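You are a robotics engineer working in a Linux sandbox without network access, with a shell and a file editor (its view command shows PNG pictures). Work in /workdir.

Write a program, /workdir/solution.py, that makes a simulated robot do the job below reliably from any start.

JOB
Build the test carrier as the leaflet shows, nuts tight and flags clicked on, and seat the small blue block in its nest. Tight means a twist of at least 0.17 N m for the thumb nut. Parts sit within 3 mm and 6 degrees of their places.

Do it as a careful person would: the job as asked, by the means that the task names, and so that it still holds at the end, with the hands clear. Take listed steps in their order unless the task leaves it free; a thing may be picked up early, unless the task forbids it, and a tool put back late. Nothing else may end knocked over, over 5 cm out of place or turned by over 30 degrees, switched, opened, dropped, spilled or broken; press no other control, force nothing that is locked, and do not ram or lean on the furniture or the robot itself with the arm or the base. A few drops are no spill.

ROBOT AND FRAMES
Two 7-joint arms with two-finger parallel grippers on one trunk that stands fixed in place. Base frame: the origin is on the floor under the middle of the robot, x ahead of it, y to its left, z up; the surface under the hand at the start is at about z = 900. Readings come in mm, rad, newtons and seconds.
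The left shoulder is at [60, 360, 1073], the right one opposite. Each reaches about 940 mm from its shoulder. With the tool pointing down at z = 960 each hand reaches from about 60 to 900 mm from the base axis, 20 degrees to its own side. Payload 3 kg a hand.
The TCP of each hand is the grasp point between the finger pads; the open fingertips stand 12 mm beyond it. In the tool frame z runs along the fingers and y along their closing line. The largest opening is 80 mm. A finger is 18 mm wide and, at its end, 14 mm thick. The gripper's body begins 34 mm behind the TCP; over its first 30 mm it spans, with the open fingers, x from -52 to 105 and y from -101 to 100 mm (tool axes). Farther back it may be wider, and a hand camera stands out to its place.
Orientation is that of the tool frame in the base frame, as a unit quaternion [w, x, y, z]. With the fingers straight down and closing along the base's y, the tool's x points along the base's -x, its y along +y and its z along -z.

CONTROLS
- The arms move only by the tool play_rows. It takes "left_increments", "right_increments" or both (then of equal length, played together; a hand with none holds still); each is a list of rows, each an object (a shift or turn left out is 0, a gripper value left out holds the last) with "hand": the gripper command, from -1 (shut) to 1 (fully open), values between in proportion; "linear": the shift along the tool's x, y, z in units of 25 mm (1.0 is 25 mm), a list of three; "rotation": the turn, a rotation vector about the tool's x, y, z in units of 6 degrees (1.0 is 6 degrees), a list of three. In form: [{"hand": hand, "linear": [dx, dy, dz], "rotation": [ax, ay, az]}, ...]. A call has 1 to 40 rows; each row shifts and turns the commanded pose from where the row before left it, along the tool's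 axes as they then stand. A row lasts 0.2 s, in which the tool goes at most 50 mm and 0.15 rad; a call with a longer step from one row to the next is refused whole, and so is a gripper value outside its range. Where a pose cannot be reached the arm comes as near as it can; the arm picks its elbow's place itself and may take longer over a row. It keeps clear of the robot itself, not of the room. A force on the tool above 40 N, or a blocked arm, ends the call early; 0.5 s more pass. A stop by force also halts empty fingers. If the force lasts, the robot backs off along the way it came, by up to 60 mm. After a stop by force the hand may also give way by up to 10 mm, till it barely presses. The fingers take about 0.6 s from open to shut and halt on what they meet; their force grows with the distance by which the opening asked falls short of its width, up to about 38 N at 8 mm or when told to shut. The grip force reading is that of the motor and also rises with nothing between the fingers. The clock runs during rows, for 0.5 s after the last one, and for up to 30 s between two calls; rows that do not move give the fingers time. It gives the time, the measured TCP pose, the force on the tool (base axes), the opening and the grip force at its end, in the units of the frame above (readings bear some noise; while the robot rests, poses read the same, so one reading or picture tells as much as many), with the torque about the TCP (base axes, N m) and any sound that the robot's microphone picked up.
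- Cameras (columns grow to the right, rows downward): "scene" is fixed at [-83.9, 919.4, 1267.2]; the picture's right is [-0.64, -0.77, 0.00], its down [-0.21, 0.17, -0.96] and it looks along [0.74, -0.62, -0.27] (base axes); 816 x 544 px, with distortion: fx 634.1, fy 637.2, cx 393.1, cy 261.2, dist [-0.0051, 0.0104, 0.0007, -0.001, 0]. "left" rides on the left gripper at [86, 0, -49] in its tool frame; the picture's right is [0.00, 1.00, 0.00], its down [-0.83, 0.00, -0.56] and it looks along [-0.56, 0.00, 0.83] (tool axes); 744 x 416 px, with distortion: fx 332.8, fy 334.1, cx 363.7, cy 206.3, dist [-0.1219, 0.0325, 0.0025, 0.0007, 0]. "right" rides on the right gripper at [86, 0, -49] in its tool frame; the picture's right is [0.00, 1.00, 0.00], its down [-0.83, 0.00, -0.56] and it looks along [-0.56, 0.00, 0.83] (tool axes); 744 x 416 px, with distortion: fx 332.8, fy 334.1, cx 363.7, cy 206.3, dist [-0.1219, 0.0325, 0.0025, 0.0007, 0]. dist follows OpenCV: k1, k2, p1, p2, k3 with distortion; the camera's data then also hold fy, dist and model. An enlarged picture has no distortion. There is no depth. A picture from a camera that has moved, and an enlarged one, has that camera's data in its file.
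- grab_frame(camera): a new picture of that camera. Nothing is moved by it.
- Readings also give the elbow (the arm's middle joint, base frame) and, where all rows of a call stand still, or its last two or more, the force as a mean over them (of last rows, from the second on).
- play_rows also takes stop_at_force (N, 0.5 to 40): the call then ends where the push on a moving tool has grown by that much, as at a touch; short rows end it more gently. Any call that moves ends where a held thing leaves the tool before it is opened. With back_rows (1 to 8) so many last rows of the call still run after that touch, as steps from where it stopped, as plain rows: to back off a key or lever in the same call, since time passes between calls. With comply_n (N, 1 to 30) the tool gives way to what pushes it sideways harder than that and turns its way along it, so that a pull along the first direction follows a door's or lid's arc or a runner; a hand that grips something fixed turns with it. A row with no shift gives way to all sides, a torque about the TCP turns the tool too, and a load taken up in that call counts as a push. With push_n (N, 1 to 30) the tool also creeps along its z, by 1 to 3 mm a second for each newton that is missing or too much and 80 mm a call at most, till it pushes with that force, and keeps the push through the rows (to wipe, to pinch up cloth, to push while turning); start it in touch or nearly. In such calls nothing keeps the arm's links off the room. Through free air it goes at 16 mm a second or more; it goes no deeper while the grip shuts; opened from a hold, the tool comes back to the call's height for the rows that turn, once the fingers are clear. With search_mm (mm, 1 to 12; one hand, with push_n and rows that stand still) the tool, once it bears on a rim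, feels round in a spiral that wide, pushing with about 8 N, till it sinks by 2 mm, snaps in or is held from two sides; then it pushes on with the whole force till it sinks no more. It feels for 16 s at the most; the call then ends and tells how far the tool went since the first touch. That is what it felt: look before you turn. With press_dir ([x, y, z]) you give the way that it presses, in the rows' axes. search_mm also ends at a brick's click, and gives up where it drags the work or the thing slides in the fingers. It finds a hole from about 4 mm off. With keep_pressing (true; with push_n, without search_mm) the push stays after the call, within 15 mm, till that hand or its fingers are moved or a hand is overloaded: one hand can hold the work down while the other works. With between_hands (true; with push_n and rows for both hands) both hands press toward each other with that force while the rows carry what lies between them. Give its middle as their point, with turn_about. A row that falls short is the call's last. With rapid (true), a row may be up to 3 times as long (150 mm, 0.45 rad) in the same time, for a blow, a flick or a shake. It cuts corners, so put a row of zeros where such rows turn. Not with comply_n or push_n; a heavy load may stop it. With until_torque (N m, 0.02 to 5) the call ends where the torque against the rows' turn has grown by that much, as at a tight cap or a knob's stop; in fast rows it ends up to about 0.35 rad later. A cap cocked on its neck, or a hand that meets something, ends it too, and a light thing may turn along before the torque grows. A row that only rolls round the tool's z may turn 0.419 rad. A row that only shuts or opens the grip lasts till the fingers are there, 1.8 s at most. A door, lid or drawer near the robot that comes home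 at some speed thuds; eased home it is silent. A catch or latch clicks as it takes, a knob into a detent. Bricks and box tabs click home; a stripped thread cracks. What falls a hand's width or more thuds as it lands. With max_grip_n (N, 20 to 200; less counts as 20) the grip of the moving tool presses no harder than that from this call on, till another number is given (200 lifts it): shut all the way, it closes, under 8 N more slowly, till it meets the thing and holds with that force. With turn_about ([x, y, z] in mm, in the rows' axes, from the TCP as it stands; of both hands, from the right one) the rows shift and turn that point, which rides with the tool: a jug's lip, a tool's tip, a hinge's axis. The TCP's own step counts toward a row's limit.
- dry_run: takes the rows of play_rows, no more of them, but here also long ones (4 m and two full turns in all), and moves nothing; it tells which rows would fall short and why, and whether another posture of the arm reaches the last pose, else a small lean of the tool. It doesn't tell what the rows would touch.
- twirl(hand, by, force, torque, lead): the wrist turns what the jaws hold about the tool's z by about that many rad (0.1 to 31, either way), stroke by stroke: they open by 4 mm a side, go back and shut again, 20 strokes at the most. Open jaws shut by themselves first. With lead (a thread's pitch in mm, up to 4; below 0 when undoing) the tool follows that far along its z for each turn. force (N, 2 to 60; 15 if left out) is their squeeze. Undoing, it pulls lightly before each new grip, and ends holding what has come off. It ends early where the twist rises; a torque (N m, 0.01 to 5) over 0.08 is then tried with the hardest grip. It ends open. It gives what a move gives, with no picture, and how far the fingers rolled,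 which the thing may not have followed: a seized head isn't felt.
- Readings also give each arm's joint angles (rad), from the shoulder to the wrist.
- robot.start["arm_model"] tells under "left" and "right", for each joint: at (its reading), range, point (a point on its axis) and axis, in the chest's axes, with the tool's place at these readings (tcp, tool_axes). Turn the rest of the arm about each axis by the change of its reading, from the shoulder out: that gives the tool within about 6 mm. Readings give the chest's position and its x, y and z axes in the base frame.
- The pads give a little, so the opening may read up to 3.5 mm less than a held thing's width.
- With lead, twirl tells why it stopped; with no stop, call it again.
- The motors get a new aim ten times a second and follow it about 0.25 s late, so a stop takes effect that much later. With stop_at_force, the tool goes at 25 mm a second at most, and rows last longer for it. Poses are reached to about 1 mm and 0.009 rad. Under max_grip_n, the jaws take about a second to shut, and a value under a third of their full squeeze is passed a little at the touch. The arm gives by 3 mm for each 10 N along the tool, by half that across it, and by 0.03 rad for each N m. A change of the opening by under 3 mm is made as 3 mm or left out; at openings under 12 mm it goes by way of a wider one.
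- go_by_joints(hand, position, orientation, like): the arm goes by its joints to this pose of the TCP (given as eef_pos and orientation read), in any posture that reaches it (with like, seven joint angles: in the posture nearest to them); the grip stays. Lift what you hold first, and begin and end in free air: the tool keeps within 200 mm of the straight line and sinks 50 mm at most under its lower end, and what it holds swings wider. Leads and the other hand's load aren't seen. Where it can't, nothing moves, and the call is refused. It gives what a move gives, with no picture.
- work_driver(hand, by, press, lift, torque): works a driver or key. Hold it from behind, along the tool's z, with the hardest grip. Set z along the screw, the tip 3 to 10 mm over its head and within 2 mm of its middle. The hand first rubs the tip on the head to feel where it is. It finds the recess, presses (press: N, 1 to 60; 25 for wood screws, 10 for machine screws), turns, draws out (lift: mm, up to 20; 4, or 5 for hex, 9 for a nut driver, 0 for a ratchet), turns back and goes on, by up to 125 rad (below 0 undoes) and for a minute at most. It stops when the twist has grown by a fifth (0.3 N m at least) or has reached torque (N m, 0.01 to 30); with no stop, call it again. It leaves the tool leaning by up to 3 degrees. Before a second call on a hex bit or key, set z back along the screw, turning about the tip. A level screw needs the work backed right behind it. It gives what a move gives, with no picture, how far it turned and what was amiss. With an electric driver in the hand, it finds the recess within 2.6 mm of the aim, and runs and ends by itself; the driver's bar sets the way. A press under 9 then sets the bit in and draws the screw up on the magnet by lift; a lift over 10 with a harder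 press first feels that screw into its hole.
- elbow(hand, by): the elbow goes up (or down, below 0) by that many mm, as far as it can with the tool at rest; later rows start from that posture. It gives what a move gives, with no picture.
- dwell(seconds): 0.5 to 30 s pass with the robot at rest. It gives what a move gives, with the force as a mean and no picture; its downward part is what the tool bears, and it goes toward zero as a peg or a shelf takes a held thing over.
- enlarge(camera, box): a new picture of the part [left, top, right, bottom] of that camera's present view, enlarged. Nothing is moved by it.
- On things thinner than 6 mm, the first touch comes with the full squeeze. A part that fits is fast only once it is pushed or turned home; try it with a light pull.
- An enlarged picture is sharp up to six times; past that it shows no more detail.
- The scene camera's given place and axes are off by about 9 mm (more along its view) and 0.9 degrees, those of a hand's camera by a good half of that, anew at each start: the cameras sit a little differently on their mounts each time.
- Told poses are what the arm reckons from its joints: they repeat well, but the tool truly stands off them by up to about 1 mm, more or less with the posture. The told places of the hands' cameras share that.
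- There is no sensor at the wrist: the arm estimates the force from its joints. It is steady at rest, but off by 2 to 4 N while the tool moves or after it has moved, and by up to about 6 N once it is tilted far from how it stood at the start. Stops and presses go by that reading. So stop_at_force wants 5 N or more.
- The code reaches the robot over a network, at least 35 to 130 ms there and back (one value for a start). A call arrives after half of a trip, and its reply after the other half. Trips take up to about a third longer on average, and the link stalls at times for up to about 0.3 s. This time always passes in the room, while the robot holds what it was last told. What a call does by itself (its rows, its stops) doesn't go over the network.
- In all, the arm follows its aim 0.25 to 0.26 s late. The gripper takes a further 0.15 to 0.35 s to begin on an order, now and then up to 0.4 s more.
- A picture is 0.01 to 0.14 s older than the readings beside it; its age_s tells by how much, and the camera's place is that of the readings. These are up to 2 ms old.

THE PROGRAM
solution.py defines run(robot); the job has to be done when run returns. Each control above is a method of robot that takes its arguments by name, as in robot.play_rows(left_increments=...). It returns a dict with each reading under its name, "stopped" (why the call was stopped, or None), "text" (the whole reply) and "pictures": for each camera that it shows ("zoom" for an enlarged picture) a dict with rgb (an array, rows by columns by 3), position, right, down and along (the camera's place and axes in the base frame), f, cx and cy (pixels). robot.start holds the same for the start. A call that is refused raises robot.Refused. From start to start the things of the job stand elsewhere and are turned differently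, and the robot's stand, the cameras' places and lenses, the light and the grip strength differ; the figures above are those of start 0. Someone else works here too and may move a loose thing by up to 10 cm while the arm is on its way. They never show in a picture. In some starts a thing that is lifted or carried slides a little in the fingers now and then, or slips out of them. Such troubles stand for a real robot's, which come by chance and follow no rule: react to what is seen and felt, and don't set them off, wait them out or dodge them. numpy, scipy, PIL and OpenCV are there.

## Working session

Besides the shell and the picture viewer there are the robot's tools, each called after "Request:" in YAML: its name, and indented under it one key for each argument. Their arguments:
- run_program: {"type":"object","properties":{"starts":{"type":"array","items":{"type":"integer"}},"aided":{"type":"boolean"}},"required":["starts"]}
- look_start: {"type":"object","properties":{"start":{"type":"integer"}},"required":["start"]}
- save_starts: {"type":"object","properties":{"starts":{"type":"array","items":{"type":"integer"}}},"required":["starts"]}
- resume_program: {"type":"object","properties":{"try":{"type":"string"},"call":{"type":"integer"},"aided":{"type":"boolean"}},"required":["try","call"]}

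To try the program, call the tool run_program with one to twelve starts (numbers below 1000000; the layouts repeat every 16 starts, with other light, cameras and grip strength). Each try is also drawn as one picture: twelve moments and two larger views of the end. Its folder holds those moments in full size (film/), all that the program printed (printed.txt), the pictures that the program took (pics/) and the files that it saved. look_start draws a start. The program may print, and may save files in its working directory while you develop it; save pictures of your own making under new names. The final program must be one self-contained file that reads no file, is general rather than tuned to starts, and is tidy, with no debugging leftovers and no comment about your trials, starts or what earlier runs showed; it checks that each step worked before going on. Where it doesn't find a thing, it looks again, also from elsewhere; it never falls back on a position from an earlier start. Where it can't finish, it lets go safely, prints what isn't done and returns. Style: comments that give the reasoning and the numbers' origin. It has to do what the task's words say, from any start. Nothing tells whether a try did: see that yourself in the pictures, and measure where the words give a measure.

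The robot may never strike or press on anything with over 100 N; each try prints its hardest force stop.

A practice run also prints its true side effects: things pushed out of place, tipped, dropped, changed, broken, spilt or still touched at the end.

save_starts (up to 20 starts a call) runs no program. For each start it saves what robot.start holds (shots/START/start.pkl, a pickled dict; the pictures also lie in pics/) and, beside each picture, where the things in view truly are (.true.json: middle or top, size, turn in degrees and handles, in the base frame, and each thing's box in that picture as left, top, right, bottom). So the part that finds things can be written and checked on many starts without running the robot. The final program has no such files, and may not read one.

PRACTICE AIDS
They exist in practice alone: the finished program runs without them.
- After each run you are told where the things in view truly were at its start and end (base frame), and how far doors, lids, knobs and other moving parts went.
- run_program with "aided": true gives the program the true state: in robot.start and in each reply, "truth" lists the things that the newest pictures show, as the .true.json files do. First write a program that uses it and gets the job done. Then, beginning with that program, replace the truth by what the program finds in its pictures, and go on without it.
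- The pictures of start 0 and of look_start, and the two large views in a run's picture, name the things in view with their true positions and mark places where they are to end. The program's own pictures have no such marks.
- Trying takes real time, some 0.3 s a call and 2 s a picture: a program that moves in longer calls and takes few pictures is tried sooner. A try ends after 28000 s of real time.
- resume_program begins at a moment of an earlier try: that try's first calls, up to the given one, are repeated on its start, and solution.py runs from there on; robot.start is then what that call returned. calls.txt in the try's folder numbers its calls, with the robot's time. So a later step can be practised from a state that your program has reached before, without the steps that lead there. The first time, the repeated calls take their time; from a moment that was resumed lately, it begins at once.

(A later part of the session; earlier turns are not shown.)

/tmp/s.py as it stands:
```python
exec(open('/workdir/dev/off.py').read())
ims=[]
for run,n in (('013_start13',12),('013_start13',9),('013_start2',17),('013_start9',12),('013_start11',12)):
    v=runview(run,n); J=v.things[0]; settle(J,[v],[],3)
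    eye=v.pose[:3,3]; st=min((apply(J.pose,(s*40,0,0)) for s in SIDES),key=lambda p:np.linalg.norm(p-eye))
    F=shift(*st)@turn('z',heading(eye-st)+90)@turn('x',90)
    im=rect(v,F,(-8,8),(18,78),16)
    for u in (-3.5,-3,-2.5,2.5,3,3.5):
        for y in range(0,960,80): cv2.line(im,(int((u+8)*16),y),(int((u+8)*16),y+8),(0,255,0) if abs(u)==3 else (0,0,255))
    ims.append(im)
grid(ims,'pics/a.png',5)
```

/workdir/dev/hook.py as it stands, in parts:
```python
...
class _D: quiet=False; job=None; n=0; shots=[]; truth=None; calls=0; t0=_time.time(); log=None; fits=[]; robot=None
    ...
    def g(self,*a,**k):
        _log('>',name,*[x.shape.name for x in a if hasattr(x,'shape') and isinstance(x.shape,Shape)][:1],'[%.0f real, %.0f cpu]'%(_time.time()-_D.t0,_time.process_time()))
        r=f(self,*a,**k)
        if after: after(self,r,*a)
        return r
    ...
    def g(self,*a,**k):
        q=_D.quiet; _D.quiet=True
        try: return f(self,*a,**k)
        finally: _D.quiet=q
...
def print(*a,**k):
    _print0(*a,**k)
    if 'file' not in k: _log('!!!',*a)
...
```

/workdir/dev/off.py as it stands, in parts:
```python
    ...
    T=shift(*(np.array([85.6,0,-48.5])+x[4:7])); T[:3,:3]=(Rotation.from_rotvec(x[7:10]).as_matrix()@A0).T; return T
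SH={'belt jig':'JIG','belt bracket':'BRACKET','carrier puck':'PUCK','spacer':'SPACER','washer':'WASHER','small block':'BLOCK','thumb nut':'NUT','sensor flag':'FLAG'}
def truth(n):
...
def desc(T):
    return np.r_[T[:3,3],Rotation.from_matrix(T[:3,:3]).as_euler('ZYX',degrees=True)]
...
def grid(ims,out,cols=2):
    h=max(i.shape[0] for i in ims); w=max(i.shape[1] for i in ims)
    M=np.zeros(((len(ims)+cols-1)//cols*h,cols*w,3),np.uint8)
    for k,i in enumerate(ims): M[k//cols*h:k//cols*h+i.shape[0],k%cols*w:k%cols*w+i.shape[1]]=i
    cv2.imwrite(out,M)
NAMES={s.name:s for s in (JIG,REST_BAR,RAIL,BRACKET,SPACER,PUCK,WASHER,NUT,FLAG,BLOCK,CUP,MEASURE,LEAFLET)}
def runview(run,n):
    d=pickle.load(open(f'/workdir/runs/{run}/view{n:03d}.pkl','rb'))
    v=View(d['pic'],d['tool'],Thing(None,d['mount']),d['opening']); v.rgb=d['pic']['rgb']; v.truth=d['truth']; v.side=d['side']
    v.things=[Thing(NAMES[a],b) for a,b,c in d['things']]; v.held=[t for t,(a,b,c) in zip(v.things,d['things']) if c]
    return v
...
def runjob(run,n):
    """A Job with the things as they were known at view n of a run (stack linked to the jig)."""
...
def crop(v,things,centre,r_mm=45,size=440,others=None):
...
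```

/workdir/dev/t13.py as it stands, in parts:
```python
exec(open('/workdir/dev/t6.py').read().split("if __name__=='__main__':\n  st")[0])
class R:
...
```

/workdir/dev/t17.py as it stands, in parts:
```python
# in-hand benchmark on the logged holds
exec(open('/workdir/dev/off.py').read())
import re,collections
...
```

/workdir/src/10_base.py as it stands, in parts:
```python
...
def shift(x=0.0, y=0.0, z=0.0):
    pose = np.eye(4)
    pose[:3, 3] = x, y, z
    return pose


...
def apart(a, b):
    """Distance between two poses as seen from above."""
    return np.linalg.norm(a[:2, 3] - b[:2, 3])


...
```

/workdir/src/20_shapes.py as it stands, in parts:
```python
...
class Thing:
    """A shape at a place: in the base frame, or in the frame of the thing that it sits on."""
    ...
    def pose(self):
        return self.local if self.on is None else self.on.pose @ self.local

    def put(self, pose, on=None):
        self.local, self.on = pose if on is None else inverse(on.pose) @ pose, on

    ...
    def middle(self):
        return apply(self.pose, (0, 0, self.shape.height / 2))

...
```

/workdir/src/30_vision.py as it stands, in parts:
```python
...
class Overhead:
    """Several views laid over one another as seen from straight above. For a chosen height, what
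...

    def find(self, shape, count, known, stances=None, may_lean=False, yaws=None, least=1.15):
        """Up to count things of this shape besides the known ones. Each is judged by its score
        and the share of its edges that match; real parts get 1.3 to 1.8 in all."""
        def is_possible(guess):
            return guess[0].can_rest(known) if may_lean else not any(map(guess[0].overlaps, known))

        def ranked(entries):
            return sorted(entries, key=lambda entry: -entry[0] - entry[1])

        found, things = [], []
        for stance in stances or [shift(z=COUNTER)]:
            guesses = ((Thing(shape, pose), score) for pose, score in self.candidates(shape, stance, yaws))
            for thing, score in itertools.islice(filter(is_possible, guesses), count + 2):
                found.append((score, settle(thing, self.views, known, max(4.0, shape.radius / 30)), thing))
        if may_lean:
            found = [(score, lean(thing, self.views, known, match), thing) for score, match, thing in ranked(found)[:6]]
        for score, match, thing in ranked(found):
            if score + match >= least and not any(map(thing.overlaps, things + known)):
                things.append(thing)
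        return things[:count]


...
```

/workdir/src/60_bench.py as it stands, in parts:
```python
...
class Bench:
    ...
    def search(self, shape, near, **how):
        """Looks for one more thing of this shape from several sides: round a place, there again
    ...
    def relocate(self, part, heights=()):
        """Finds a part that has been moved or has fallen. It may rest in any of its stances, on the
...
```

```bash
cd /workdir; export OMP_NUM_THREADS=1 OPENBLAS_NUM_THREADS=1; cat > dev/t16.py <<'E'
# offline relocate on all recorded searches: t16.py 'runs glob' [only first-view numbers]
exec(open('/workdir/dev/off.py').read())
import re
NM={'bracket':'belt bracket','puck':'carrier puck','spacer':'spacer','washer':'washer','block':'small block','thumb nut':'thumb nut','flag':'sensor flag'}
def offline_relocate(run,n,name):
    job,v=runjob(run,n); vs=[runview(run,k) for k in range(n,n+3)]
    for w in vs: w.camera=v.camera if w.side==v.side else w.camera
    e=v.pose; near=e[:3,3]+e[:3,2]*(900-e[2,3])/e[2,2]
    part=Thing(NAMES[name],shift(*near)); job.seen.append(part); job.lost.append(part); calls=[]
    def lr(place,h):
        calls.append(place); return vs if len(calls)<=1 else []
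    job.look_round=lr; before={t:t.pose for t in job.things}; t0=time.time(); got=[]
    f0=Overhead.find
    def f(self,shape,count,known,**k):
        r=f0(self,shape,count,known,**k); got.extend(r); return r
    Overhead.find=lambda self,shape,count,known,stances=None,**k:(f if k.get('may_lean') else f0)(self,shape,count,known,stances=stances,**k)
    try: job.relocate(part,(953,) if name=='block' else ())
    except Trouble as e: pass
    Overhead.find=f0
    tr=[t for w in vs for t in (w.truth or []) if t['name']==NM[name] and not any(np.linalg.norm(u.middle()-t['centre'])<5 for u in before if u.shape is part.shape)]
    s='NOTHING'
    if got:
        part.put(got[0].pose); s='at %s tilt %.0f'%(part.middle().round(),np.degrees(np.arccos(np.clip(part.pose[2,2],-1,1))))
        if tr: s+=' err %s'%(part.middle()-tr[0]['centre']).round(1)
    print(run,n,name,s,'| true',tr and (tr[0]['centre'],tr[0]['tilt'],round(np.hypot(*(tr[0]['centre']-near)[:2]))),'%.0fs'%(time.time()-t0),[(t.shape.name,desc(t.pose)[:4].round()) for t in before if apart(t.pose,before[t])>4],flush=True)
    return [crop(w,[part],part.middle(),50,others=job.things) for w in vs]
if __name__=='__main__':
    ims=[]
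    for f in sorted(glob.glob('runs/%s/log.txt'%sys.argv[1])):
        L=open(f).read().split('\n'); last=None; k=0
        for i,l in enumerate(L):
            if m:=re.match(r'> relocate ([a-z ]+) \[',l):
                ns=[int(q[1]) for x in L[i:i+14] if (q:=re.search(r'look (\d+)',x))][:3]
                k=k+1 if m[1]==last else 0; last=m[1]
                if len(ns)==3 and (str(ns[0]) in sys.argv[2:] if sys.argv[2:] else k<1): ims+=offline_relocate(f.split('/')[1],ns[0],m[1])
    if sys.argv[2:]: grid(ims,'/tmp/g.png',3)
E
(python dev/t16.py '022_start3*' > /tmp/o1 2>&1 & (python dev/t16.py '022_start[56]*'; python dev/t16.py '021_start3[2467]'; python dev/t16.py 022_start39 108) > /tmp/o2 2>&1; wait); cat /tmp/o1 /tmp/o2
```

```text
022_start33 29 puck at [ 647. -107.  912.] tilt 0 err [-0.6  0.5  0. ] | true ([648.0, -107.0, 912.0], 0, 0) 9s []
022_start33 60 thumb nut at [ 579. -158.  911.] tilt 71 err [-0.3  0.   0.5] | true ([579.0, -158.0, 911.0], 72, 176) 30s []
022_start34 12 washer at [ 568. -130.  922.] tilt 60 err [  93.6 -268.7   20.5] | true ([474.0, 139.0, 901.0], 180, 76) 6s []
/workdir/src/20_shapes.py:85: RuntimeWarning: invalid value encountered in sqrt
  normal = sine * unit(towards) + side * np.sqrt(1 - sine ** 2) * np.cross(along, unit(towards))
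022_start34 23 block at [ 797. -120.  922.] tilt 0 err [0.5 0.9 0.2] | true ([796.0, -121.0, 922.0], 0, 30) 2s []
022_start34 36 flag at [ 535. -255.  913.] tilt 0 err [ 0.8  1.  -0.2] | true ([534.0, -256.0, 913.0], 0, 1) 5s []
022_start34 44 puck at [ 531. -119.  912.] tilt 0 err [-0.1  1.   0. ] | true ([531.0, -120.0, 912.0], 0, 5) 6s []
022_start34 57 thumb nut at [ 686. -126.  911.] tilt 71 err [0.3 0.2 0.5] | true ([686.0, -126.0, 911.0], 72, 97) 11s []
022_start34 84 bracket NOTHING | true ([517.0, 214.0, 915.0], 0, 3) 10s []
022_start34 92 spacer at [638. 107. 908.] tilt 0 err [0.2 1.6 0. ] | true ([638.0, 105.0, 908.0], 0, 9) 4s []
022_start37 73 block at [750. -37. 922.] tilt 0 err [0.8 0.  0.2] | true ([749.0, -37.0, 922.0], 0, 2) 3s []
022_start38 24 spacer at [471. -87. 908.] tilt 0 err [0.1 0.1 0. ] | true ([471.0, -87.0, 908.0], 0, 62) 5s []
022_start38 78 block at [809. -48. 922.] tilt 0 err [ 0.6 -0.2  0.2] | true ([808.0, -48.0, 922.0], 0, 3) 1s []
022_start39 47 puck at [710. -63. 912.] tilt 0 err [-0.7 -0.3  0. ] | true ([711.0, -63.0, 912.0], 0, 64) 2s []
022_start39 97 block at [660.  57. 922.] tilt 0 err [-0.1 -0.2  0.2] | true ([660.0, 57.0, 922.0], 0, 1) 5s []
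022_start56 12 block at [727. 191. 922.] tilt 0 err [ 0.2 -0.4  0.2] | true ([727.0, 191.0, 922.0], 0, 1) 4s []
022_start56 20 washer at [646. 345. 918.] tilt 65 err [1866.2   19.4  909. ] | true ([-1220.0, 326.0, 9.0], 90, 1736) 6s []
022_start57 12 washer at [ 474. -106.  922.] tilt 60 err [  91.6 -168.4   13.5] | true ([382.0, 62.0, 908.0], 59, 6) 6s []
022_start57 47 puck at [ 445. -103.  912.] tilt 0 err [-0.4  0.2  0. ] | true ([445.0, -103.0, 912.0], 0, 3) 6s []
022_start57 55 thumb nut NOTHING | true ([328.0, 541.0, 16.0], 92, 737) 11s []
022_start57 147 bracket at [525. 158. 902.] tilt 0 err [0.2 0.6 0.5] | true ([525.0, 157.0, 902.0], 0, 21) 9s [('bracket rest', array([528., 187., 900., 170.]))]
022_start57 155 block at [ 745. -105.  922.] tilt 0 err [1.2 0.2 0.2] | true ([744.0, -105.0, 922.0], 0, 2) 1s []
022_start57 178 flag at [ 718. -151.  913.] tilt 180 err [ 1.5  0.3 -0.2] | true ([717.0, -151.0, 913.0], 180, 153) 5s []
022_start57 189 spacer at [ 539. -223.  908.] tilt 0 err [ 1.1 -0.5  0. ] | true ([538.0, -222.0, 908.0], 0, 6) 5s []
022_start59 73 block at [485.   4. 922.] tilt 0 err [0.4 0.4 0.2] | true ([485.0, 4.0, 922.0], 0, 1) 4s []
022_start62 24 spacer at [481.  30. 908.] tilt 0 err [-0.1  0.7  0. ] | true ([481.0, 29.0, 908.0], 0, 80) 5s []
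021_start37 12 bracket at [631. 196. 902.] tilt 0 | true [] 10s [('bracket rest', array([630., 261., 900.,   7.]))]
/workdir/src/20_shapes.py:85: RuntimeWarning: invalid value encountered in sqrt
  normal = sine * unit(towards) + side * np.sqrt(1 - sine ** 2) * np.cross(along, unit(towards))
022_start39 108 block at [613. 163. 982.] tilt 22 err [-0.9  0.4  0.4] | true ([614.0, 163.0, 982.0], 20, 6) 9s []
```

```bash
cd /workdir; ls; ls src dev; wc -l src/*; cat build.sh; cat /tmp/ed.py
```

```text
__pycache__
build.sh
dev
lay.py
pics
runs
shots
solution.py
src
start0
dev:
cal0_cam.npy
cal0_mix.npy
cal0_tool.npy
cals.pkl
drop.py
e1.py
e2.py
e3.py
e4.py
e5.py
e6.py
e7.py
e8.py
e9.py
exp.sh
g1.py
g2.py
g3.py
g4.py
hook.py
layouts.py
lg.sh
mix.sh
mont.py
off.py
sv.py
sv2.py
sv3.py
t1.py
t10.py
t11.py
t12.py
t13.py
t14.py
t15.py
t16.py
t17.py
t18.py
t2.py
t3.py
t4.py
t5.py
t6.py
t7.py
t8.py
t9.py
vis0.py
xlib.py

src:
10_base.py
20_shapes.py
30_vision.py
40_arm.py
50_plan.py
60_bench.py
70_job.py
  148 src/10_base.py
  243 src/20_shapes.py
  312 src/30_vision.py
  222 src/40_arm.py
  300 src/50_plan.py
  251 src/60_bench.py
  411 src/70_job.py
 1887 total
#!/bin/sh
# build.sh [dev]: concatenates src into solution.py
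cd /workdir; cat src/*.py > solution.py
[ "$1" = dev ] && cat dev/hook.py >> solution.py
python -m py_compile solution.py && wc -l solution.py
def sub(f,a,b,n=1):
    s=open(f).read(); assert s.count(a)>=1,(f,a); assert n!=1 or s.count(a)==1,(f,a,s.count(a)); open(f,'w').write(s.replace(a,b))
def span(f,a,b,new):
    s=open(f).read(); i=s.index(a); j=s.index(b,i) if b else len(s); open(f,'w').write(s[:i]+new+s[j:])
S,V,A,P,B,J=('/workdir/src/%s.py'%n for n in ('20_shapes','30_vision','40_arm','50_plan','60_bench','70_job'))
```

```bash
cd /workdir; cat src/10_base* src/20_shapes*
```

```text
"""Builds the leaflet's test carrier on the belt jig and seats the blue block in its nest.

Every thing on the counter is known by its shape alone. The hand cameras survey the counter,
and the shapes are found and fitted in their pictures. For each part the program then plans a
grasp that keeps the hand clear, looks again from close by, lifts the part, measures how it sits
in the fingers and where it has to go, lowers it by feel and checks the result in a new picture.

Lengths are in mm and angles in degrees, unless noted. A pose is a 4 x 4 matrix.
"""
import contextlib
import functools
import itertools
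from typing import NamedTuple

import cv2
import numpy as np
from scipy.ndimage import distance_transform_edt, gaussian_filter1d, maximum_filter
from scipy.spatial import KDTree
from scipy.spatial.transform import Rotation

COUNTER = 900.0   # height of the work surface


class Trouble(Exception):
    """A step has not worked; the text says what was seen or felt."""


class Slip(Trouble):
    """A part has left the fingers."""


class Gone(Trouble):
    """A thing has been looked for everywhere in vain."""


# ------------------------------------------------------------------------------------ geometry

def shift(x=0.0, y=0.0, z=0.0):
    pose = np.eye(4)
    pose[:3, 3] = x, y, z
    return pose


def turn(axis, angle):
    i, j = {'x': (1, 2), 'y': (2, 0), 'z': (0, 1)}[axis]
    pose = np.eye(4)
    pose[i, i] = pose[j, j] = np.cos(np.radians(angle))
    pose[j, i] = np.sin(np.radians(angle))
    pose[i, j] = -pose[j, i]
    return pose


def twist(step):
    """The pose of a small shift (first three entries) and rotation vector (last three, rad)."""
    pose = shift(*step[:3])
    pose[:3, :3] = Rotation.from_rotvec(step[3:]).as_matrix()
    return pose


def inverse(pose):
    back = np.eye(4)
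    back[:3, :3] = pose[:3, :3].T
    back[:3, 3] = -pose[:3, 3] @ pose[:3, :3]
    return back


def apply(pose, points):
    return np.asarray(points, float) @ pose[:3, :3].T + pose[:3, 3]


def unit(vectors):
    return vectors / np.maximum(np.linalg.norm(vectors, axis=-1, keepdims=True), 1e-9)


def heading(vector):
    return np.degrees(np.arctan2(vector[1], vector[0]))


def wrap(angle, period=360):
    return (angle + period / 2) % period - period / 2


def raised(pose, height):
    return shift(z=height) @ pose


def apart(a, b):
    """Distance between two poses as seen from above."""
    return np.linalg.norm(a[:2, 3] - b[:2, 3])


class Solid:
    """A box or a cylinder (about its z), given by the pose of its middle and its half sizes."""

    def __init__(self, pose, half, is_round=False):
        self.pose, self.half, self.is_round = pose, np.array(half, float), is_round
        self.back = inverse(pose)
        reach = np.abs(pose[:3, :3]) @ self.half[:, None]
        self.bounds = pose[:3, 3:] - reach, pose[:3, 3:] + reach

    def distance(self, points):
        """Distance of each point from the surface, negative inside."""
        local = np.abs(apply(self.back, points))
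        if self.is_round:
            local = np.stack([np.hypot(local[:, 0], local[:, 1]), local[:, 2]], 1) - self.half[1:]
        else:
            local = local - self.half
        return np.linalg.norm(np.maximum(local, 0), axis=1) + np.minimum(local.max(1), 0)

    def lowest(self, pose):
        """Height of the lowest corner when the solid's owner is at this pose."""
        row = (pose @ self.pose)[2]
        return row[3] - np.abs(row[:3]) @ self.half

    def hides(self, points, eye, grow):
        """Which points the solid, grown by so much all round, hides from the eye."""
        start, half = apply(self.back, points), self.half + grow
        ray = apply(self.back, eye) - start + 1e-9
        low, high = (-half - start) / ray, (half - start) / ray
        enter, leave = np.minimum(low, high).max(1), np.maximum(low, high).min(1)
        if self.is_round:
            square = (ray[:, :2] ** 2).sum(1)
            middle = -(ray[:, :2] * start[:, :2]).sum(1) / square
            chord = middle ** 2 - ((start[:, :2] ** 2).sum(1) - half[0] ** 2) / square
            chord = np.sqrt(np.maximum(chord, 0))
            enter, leave = np.maximum(enter, middle - chord), np.minimum(leave, middle + chord)
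        return np.maximum(enter, 0) < np.minimum(leave, 1)

    def surface(self, step):
        """Points all over the surface, about a step apart."""
        ticks = [np.linspace(-h, h, int(np.ceil(2 * h / step)) + 1) for h in self.half]
        grid = np.stack(np.meshgrid(*ticks), -1).reshape(-1, 3)
        grid = grid[(np.abs(grid) >= self.half - 1e-6).any(1)]
        if self.is_round:
            grid[:, :2] = unit(grid[:, :2]) * np.abs(grid[:, :2]).max(1, keepdims=True)
        return apply(self.pose, grid)


def box(x, y, z, frame=np.eye(4)):
    """A box between the given pairs of limits."""
    limits = np.array([x, y, z], float)
    return Solid(frame @ shift(*limits.mean(1)), np.ptp(limits, axis=1) / 2)


def cylinder(radius, z, x=0.0, y=0.0):
    return Solid(shift(x, y, np.mean(z)), (radius, radius, np.ptp(z) / 2), True)


# -------------------------------------------------------------------------------------- shapes
# Sizes were measured in close-up pictures of the parts. A shape's origin is the middle of its
# underside. An edge is a table with a row for each point: place, direction and kind.

STEP, DARK_LINE, FAR_SIDE = range(3)   # FAR_SIDE: a rounded rim, sharp only against what is behind
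SIDES = (1, -1)


def line(start, end, count, kind=STEP):
    start, end = np.array(start, float), np.array(end, float)
    along = (np.arange(count)[:, None] + 0.5) / count
    return np.c_[start + along * (end - start), np.tile(unit(end - start), (count, 1)),
                 np.full(count, kind)]


def circle(radius, z, count, x=0.0, y=0.0, kind=STEP):
    angle = 2 * np.pi * (np.arange(count) + 0.5) / count
    cos, sin, one = np.cos(angle), np.sin(angle), np.ones(count)
    return np.c_[x + radius * cos, y + radius * sin, z * one, -sin, cos, 0 * one, kind * one]


def rectangle(half_x, half_y, z, step, x=0.0):
    corners = [(x + sx * half_x, sy * half_y, z) for sx, sy in ((1, 1), (-1, 1), (-1, -1), (1, -1))]
    return np.vstack([line(a, b, max(3, round(np.linalg.norm(np.subtract(a, b)) / step)))
                      for a, b in zip(corners, corners[1:] + corners[:1])])


class Shape:
    """solids: what takes up room and hides things. edges: what shows in a picture.
    columns: upright cylinders (radius, z, x, y), whose outline depends on the eye.
    period: the turn about z that brings the shape back onto itself, 0 for a round one.
    tilts: how it can come to rest after a fall, but for ways that look like standing upright."""

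    def __init__(self, name, solids, edges, columns=(), period=0, paint=None, tilts=(), clear=False, step=3):
        self.name, self.solids, self.edges, self.columns = name, solids, np.vstack(edges), columns
        self.period, self.paint, self.tilts, self.clear = period, paint, tilts, clear
        self.points = np.vstack([s.surface(step) for s in solids])
        self.radius = np.linalg.norm(self.points[:, :2], axis=1).max()
        self.height = self.points[:, 2].max()

    def stances(self, levels):
        """The poses in which the shape can rest at these heights, with its middle over the origin."""
        poses = [turn('y', tilt) @ shift(z=-self.height / 2) for tilt in (0, *self.tilts)]
        return [raised(pose, level - min(solid.lowest(pose) for solid in self.solids))
                for level in levels for pose in poses]

    def hides(self, points, eye, grow):
        hidden = np.zeros(len(points), bool)
        for solid in () if self.clear else self.solids:
            hidden |= solid.hides(points, eye, grow)
        return hidden

    def seen_from(self, eye):
        """The edge points that an eye at this place (in the shape's frame) can see."""
        edges = [self.edges]
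        for radius, z, x, y in self.columns:
            towards = eye[:2] - (x, y)
            spread = np.arccos(min(1.0, radius / np.linalg.norm(towards)))
            for angle in np.arctan2(towards[1], towards[0]) + np.array([spread, -spread]):
                foot = x + radius * np.cos(angle), y + radius * np.sin(angle)
                edges.append(line((*foot, z[0]), (*foot, z[1]), 7))
        edges = np.vstack(edges)
        facing = ((eye - edges[:, :3])[:, :2] * np.c_[edges[:, 4], -edges[:, 3]]).sum(1) > 0
        edges = edges[~(facing & (edges[:, 6] == FAR_SIDE))]
        # Edge points lie in the middle of their chamfers, a little inside the solids.
        ray = unit(eye - edges[:, :3])
        return edges[~self.hides(edges[:, :3] + 1.5 * ray, eye, -0.6)]


class RoundedCube(Shape):
    """A cube with rounded edges, of which only the outline shows sharply."""

    def __init__(self, name, size, rounding, paint):
        half = size / 2
        super().__init__(name, [box((-half, half), (-half, half), (0, size))], [np.zeros((0, 7))], (), 90, paint)
        self.rounding, self.core = rounding, half - rounding

    def seen_from(self, eye):
        edges = []
        for axis, a, b, side in itertools.product(range(3), SIDES, SIDES, SIDES):
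            along, outward = np.roll([(1, 0, 0), (0, a, b)], axis, 1)
            middle = self.core * outward + (0, 0, self.height / 2)
            towards = (eye - middle) * (1 - along)
            sine = self.rounding / np.linalg.norm(towards)
            normal = sine * unit(towards) + side * np.sqrt(1 - sine ** 2) * np.cross(along, unit(towards))
            if (normal * outward >= 0).all():   # the line of sight grazes this edge's quarter round
                edges.append(line(*[middle + self.rounding * normal + s * self.core * along for s in SIDES], 12))
        return np.vstack(edges)


STUD = 40.0        # the jig's studs and the puck's holes and pins lie this far off the middle
BELT = 23.0        # height of the pattern on the jig's belt
DECK = 24.0        # height of the belt's top, on which the carrier is built
STUD_TOP = 71.0
REST = 13.0        # bracket and washers wait on rests of this height

JIG = Shape(
    'jig',
    [box((-75, 75), (-50, 50), (0, DECK))] + [cylinder(3, (DECK, STUD_TOP), s * STUD) for s in SIDES],
    # The belt is a tan field of 13 slats between two side strips, with dark gaps.
    [line((x, -20, BELT), (x, 20, BELT), 5, DARK_LINE) for x in (np.arange(12) - 5.5) * 136 / 13]
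    + [line((-62, s * 24.68, BELT), (62, s * 24.68, BELT), 14, DARK_LINE) for s in SIDES]
    + [rectangle(67.5, 34.36, BELT, 6)],
    period=180)

REST_BAR = Shape(   # a plate with two crossbars
    'bracket rest',
    [box((-50, 50), (-10, 10), (0, 3))] + [box((s * 23.3, s * 28.7), (-10, 10), (3, REST)) for s in SIDES],
    [rectangle(50, 10, 3, 6)] + [rectangle(2.7, 10, REST, 4, s * 26) for s in SIDES], period=180)

RAIL = Shape(   # a plate with a ridge
    'washer rail', [box((-42.5, 42.5), (-8, 8), (0, 3)), box((-42.5, 42.5), (-2.7, 2.7), (3, REST))],
    [rectangle(42.5, 8, 3, 6), rectangle(42.5, 2.7, REST, 6)], period=180)

ON_RAIL = 27.0   # the washers wait this far from its middle, and are found together with it
LOADED_RAIL = Shape(
    'rail with the washers', RAIL.solids,
    [rectangle(42.5, 8, 3, 6)]
    + [circle(radius, REST + 2.8, count, s * ON_RAIL) for s in SIDES for radius, count in ((8.8, 24), (3.7, 10))],
    period=180)

BRACKET = Shape(
    'bracket', [box((-54, 54), (-14, 14), (0, 5))],
    [rectangle(53.8, 13.8, 4.8, 4)] + [circle(3.6, 5, 12, s * STUD) for s in SIDES]
    + [line((s * 53.8, -13, 0.2), (s * 53.8, 13, 0.2), 6) for s in SIDES], period=180)

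SPACER = Shape(
    'spacer', [cylinder(9, (0, 16))],
    [circle(8.7, 15.7, 28), circle(8.7, 0.3, 28), circle(3.9, 15.7, 12)], [(9, (1, 15), 0, 0)],
    paint='black', tilts=(90,))

PUCK = Shape(
    'puck',
    [cylinder(50, (0, 8))] + [cylinder(3, (8, 20), 0, s * STUD) for s in SIDES]
    + [box((-27.3, 27.3), (24, 27.3), (8, 24), turn('z', a)) for a in (0, 90, 180, 270)],
    [circle(49.8, 7.8, 56), rectangle(27.3, 27.3, 24, 4), rectangle(24.8, 24.8, 24, 4)]
    + [circle(3.6, 8, 12, s * STUD) for s in SIDES],
    [(3, (9, 19), 0, s * STUD) for s in SIDES], period=180)

WASHER = Shape(
    'washer', [cylinder(9, (0, 3))], [circle(8.8, 2.8, 32), circle(8.8, 0.2, 32), circle(3.7, 2.8, 16)],
    tilts=(35, 60))   # leaning on something

NUT = Shape(
    'thumb nut', [cylinder(7.5, (0, 14)), cylinder(12.3, (14, 27))],
    [circle(12, 26.8, 36), circle(12, 14.3, 36), circle(7.2, 0.3, 20), circle(3.8, 26.8, 12)],
    [(12.3, (15, 26), 0, 0), (7.5, (1, 13), 0, 0)], paint='brass', tilts=(71, 90, 180))   # 71: on head and neck

FLAG = Shape(
    'flag', [cylinder(7.5, (0, 24.4)), cylinder(6.6, (24.4, 25.6))],
    [circle(6.7, 25.2, 28, kind=FAR_SIDE), circle(7.3, 0.2, 28), circle(3.3, 0, 16)], [(7.5, (1, 23), 0, 0)],
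    paint='orange', tilts=(90, 180))

BLOCK = RoundedCube('block', 44.5, 3, 'blue')

# The bar's things that stand higher than the hand's body does when it grasps a part.
CUP = Shape('cup', [cylinder(41, (0, 75))], [circle(40.5, 75, 60)], clear=True, step=4)
MEASURE = Shape('spirit measure', [cylinder(22, (0, 88))], [circle(21.5, 88, 40)])


def leaflet():
    """A board of 420 x 300 that leans back at 62 degrees on a flat foot and a prop, printed with a grid."""
    face = shift(y=-94) @ turn('x', 62)
    marks = [line((-200, v, 0), (200, v, 0), 40, DARK_LINE) for v in (8.5, 97.2, 185.5)]
    marks += [line((u, 100, 0), (u, 272, 0), 14, DARK_LINE) for u in (-201, -100.5, 0, 100.5, 201)]
    marks += [line((s * 210, 10, 0), (s * 210, 295, 0), 30) for s in SIDES]
    marks = np.vstack(marks)
    marks[:, :3], marks[:, 3:6] = apply(face, marks[:, :3]), marks[:, 3:6] @ face[:3, :3].T
    solids = [box((-210, 210), (0, 300), (-4, 0), face), box((-128, 128), (0, 90), (0, 150))]
    foot = [line((s * 210, -94, 2), (s * 210, 96, 2), 40) for s in SIDES]
    return Shape('leaflet', solids, [marks] + foot, step=6)


LEAFLET = leaflet()


@functools.cache
def fingers(opening):
    """The fingers in the tool frame: a pad 18 wide and 14 thick, on a shank that flares outward."""
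    solids, edges = [], []
    for s in SIDES:
        face = s * opening / 2
        solids += [box((-8.7, 8.7), (face, face + s * 14), (-5, 12)),
                   box((-10.5, 10.5), (face + s * 8, face + s * 21), (-15, -5)),
                   box((-10.5, 10.5), (face + s * 12, face + s * 27), (-34, -15))]
        # Three borders of the black pad: its rounded tip, its far corner and its seam with the shank.
        # They run so that the pad is on their left as the camera sees them.
        for start, end in (((7.83, 1.5, 11 - s / 10), (7.83, 8, 11 - s / 10)), ((-8.5, 7, -4.94), (-8.5, 1, -4.94)),
                           ((8.45, 9.4, 9), (8.45, 9.4, -4))):
            edges.append(line(*[(x, face + s * y, z) for x, y, z in (start, end)[::s]], 12))
    return Shape('fingers', solids, edges)


class Thing:
    """A shape at a place: in the base frame, or in the frame of the thing that it sits on."""

    def __init__(self, shape, pose, on=None):
        self.shape, self.local, self.on = shape, pose, on

    @property
    def pose(self):
        return self.local if self.on is None else self.on.pose @ self.local

    def put(self, pose, on=None):
        self.local, self.on = pose if on is None else inverse(on.pose) @ pose, on

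    def carriers(self):
        """The thing itself and all that it moves with."""
        return [self] + (self.on.carriers() if self.on else [])

    def points(self):
        return apply(self.pose, self.shape.points)

    def middle(self):
        return apply(self.pose, (0, 0, self.shape.height / 2))

    def is_upright(self):
        return self.pose[2, 2] > 0.97   # within 14 degrees

    def depths(self, other):
        """How deep each point of the thing's surface lies in another thing."""
        if apart(self.pose, other.pose) > self.shape.radius + other.shape.radius + self.shape.height:
            return np.array([-np.inf])
        points = apply(inverse(other.pose), self.points())
        return -np.min([solid.distance(points) for solid in other.shape.solids], 0)

    def overlaps(self, other):
        """Whether a good part of the thing would be inside the other one, or is that one again."""
        if self.shape is other.shape and np.linalg.norm((self.middle() - other.middle())[:2]) < 8:
            return True
        return np.mean(self.depths(other) > 1.5) > 0.05

    def can_rest(self, things):
        """Whether the thing could stay as it is among these things: it sticks in none of them, it
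        stands on one or on the counter, and it touches one if it is off balance."""
        lowest = self.points()[:, 2].min()
        if lowest < COUNTER - 2.5 or any(map(self.overlaps, things)):
            return False
        lowered = Thing(self.shape, raised(self.pose, -2.5))
        if any(lowered.depths(thing).max() > 0 for thing in things):
            return True
        needs_prop = self.shape is WASHER and not self.is_upright()
        return lowest < COUNTER + 2.5 and (not needs_prop or any(self.depths(thing).max() > -2.5 for thing in things))
```

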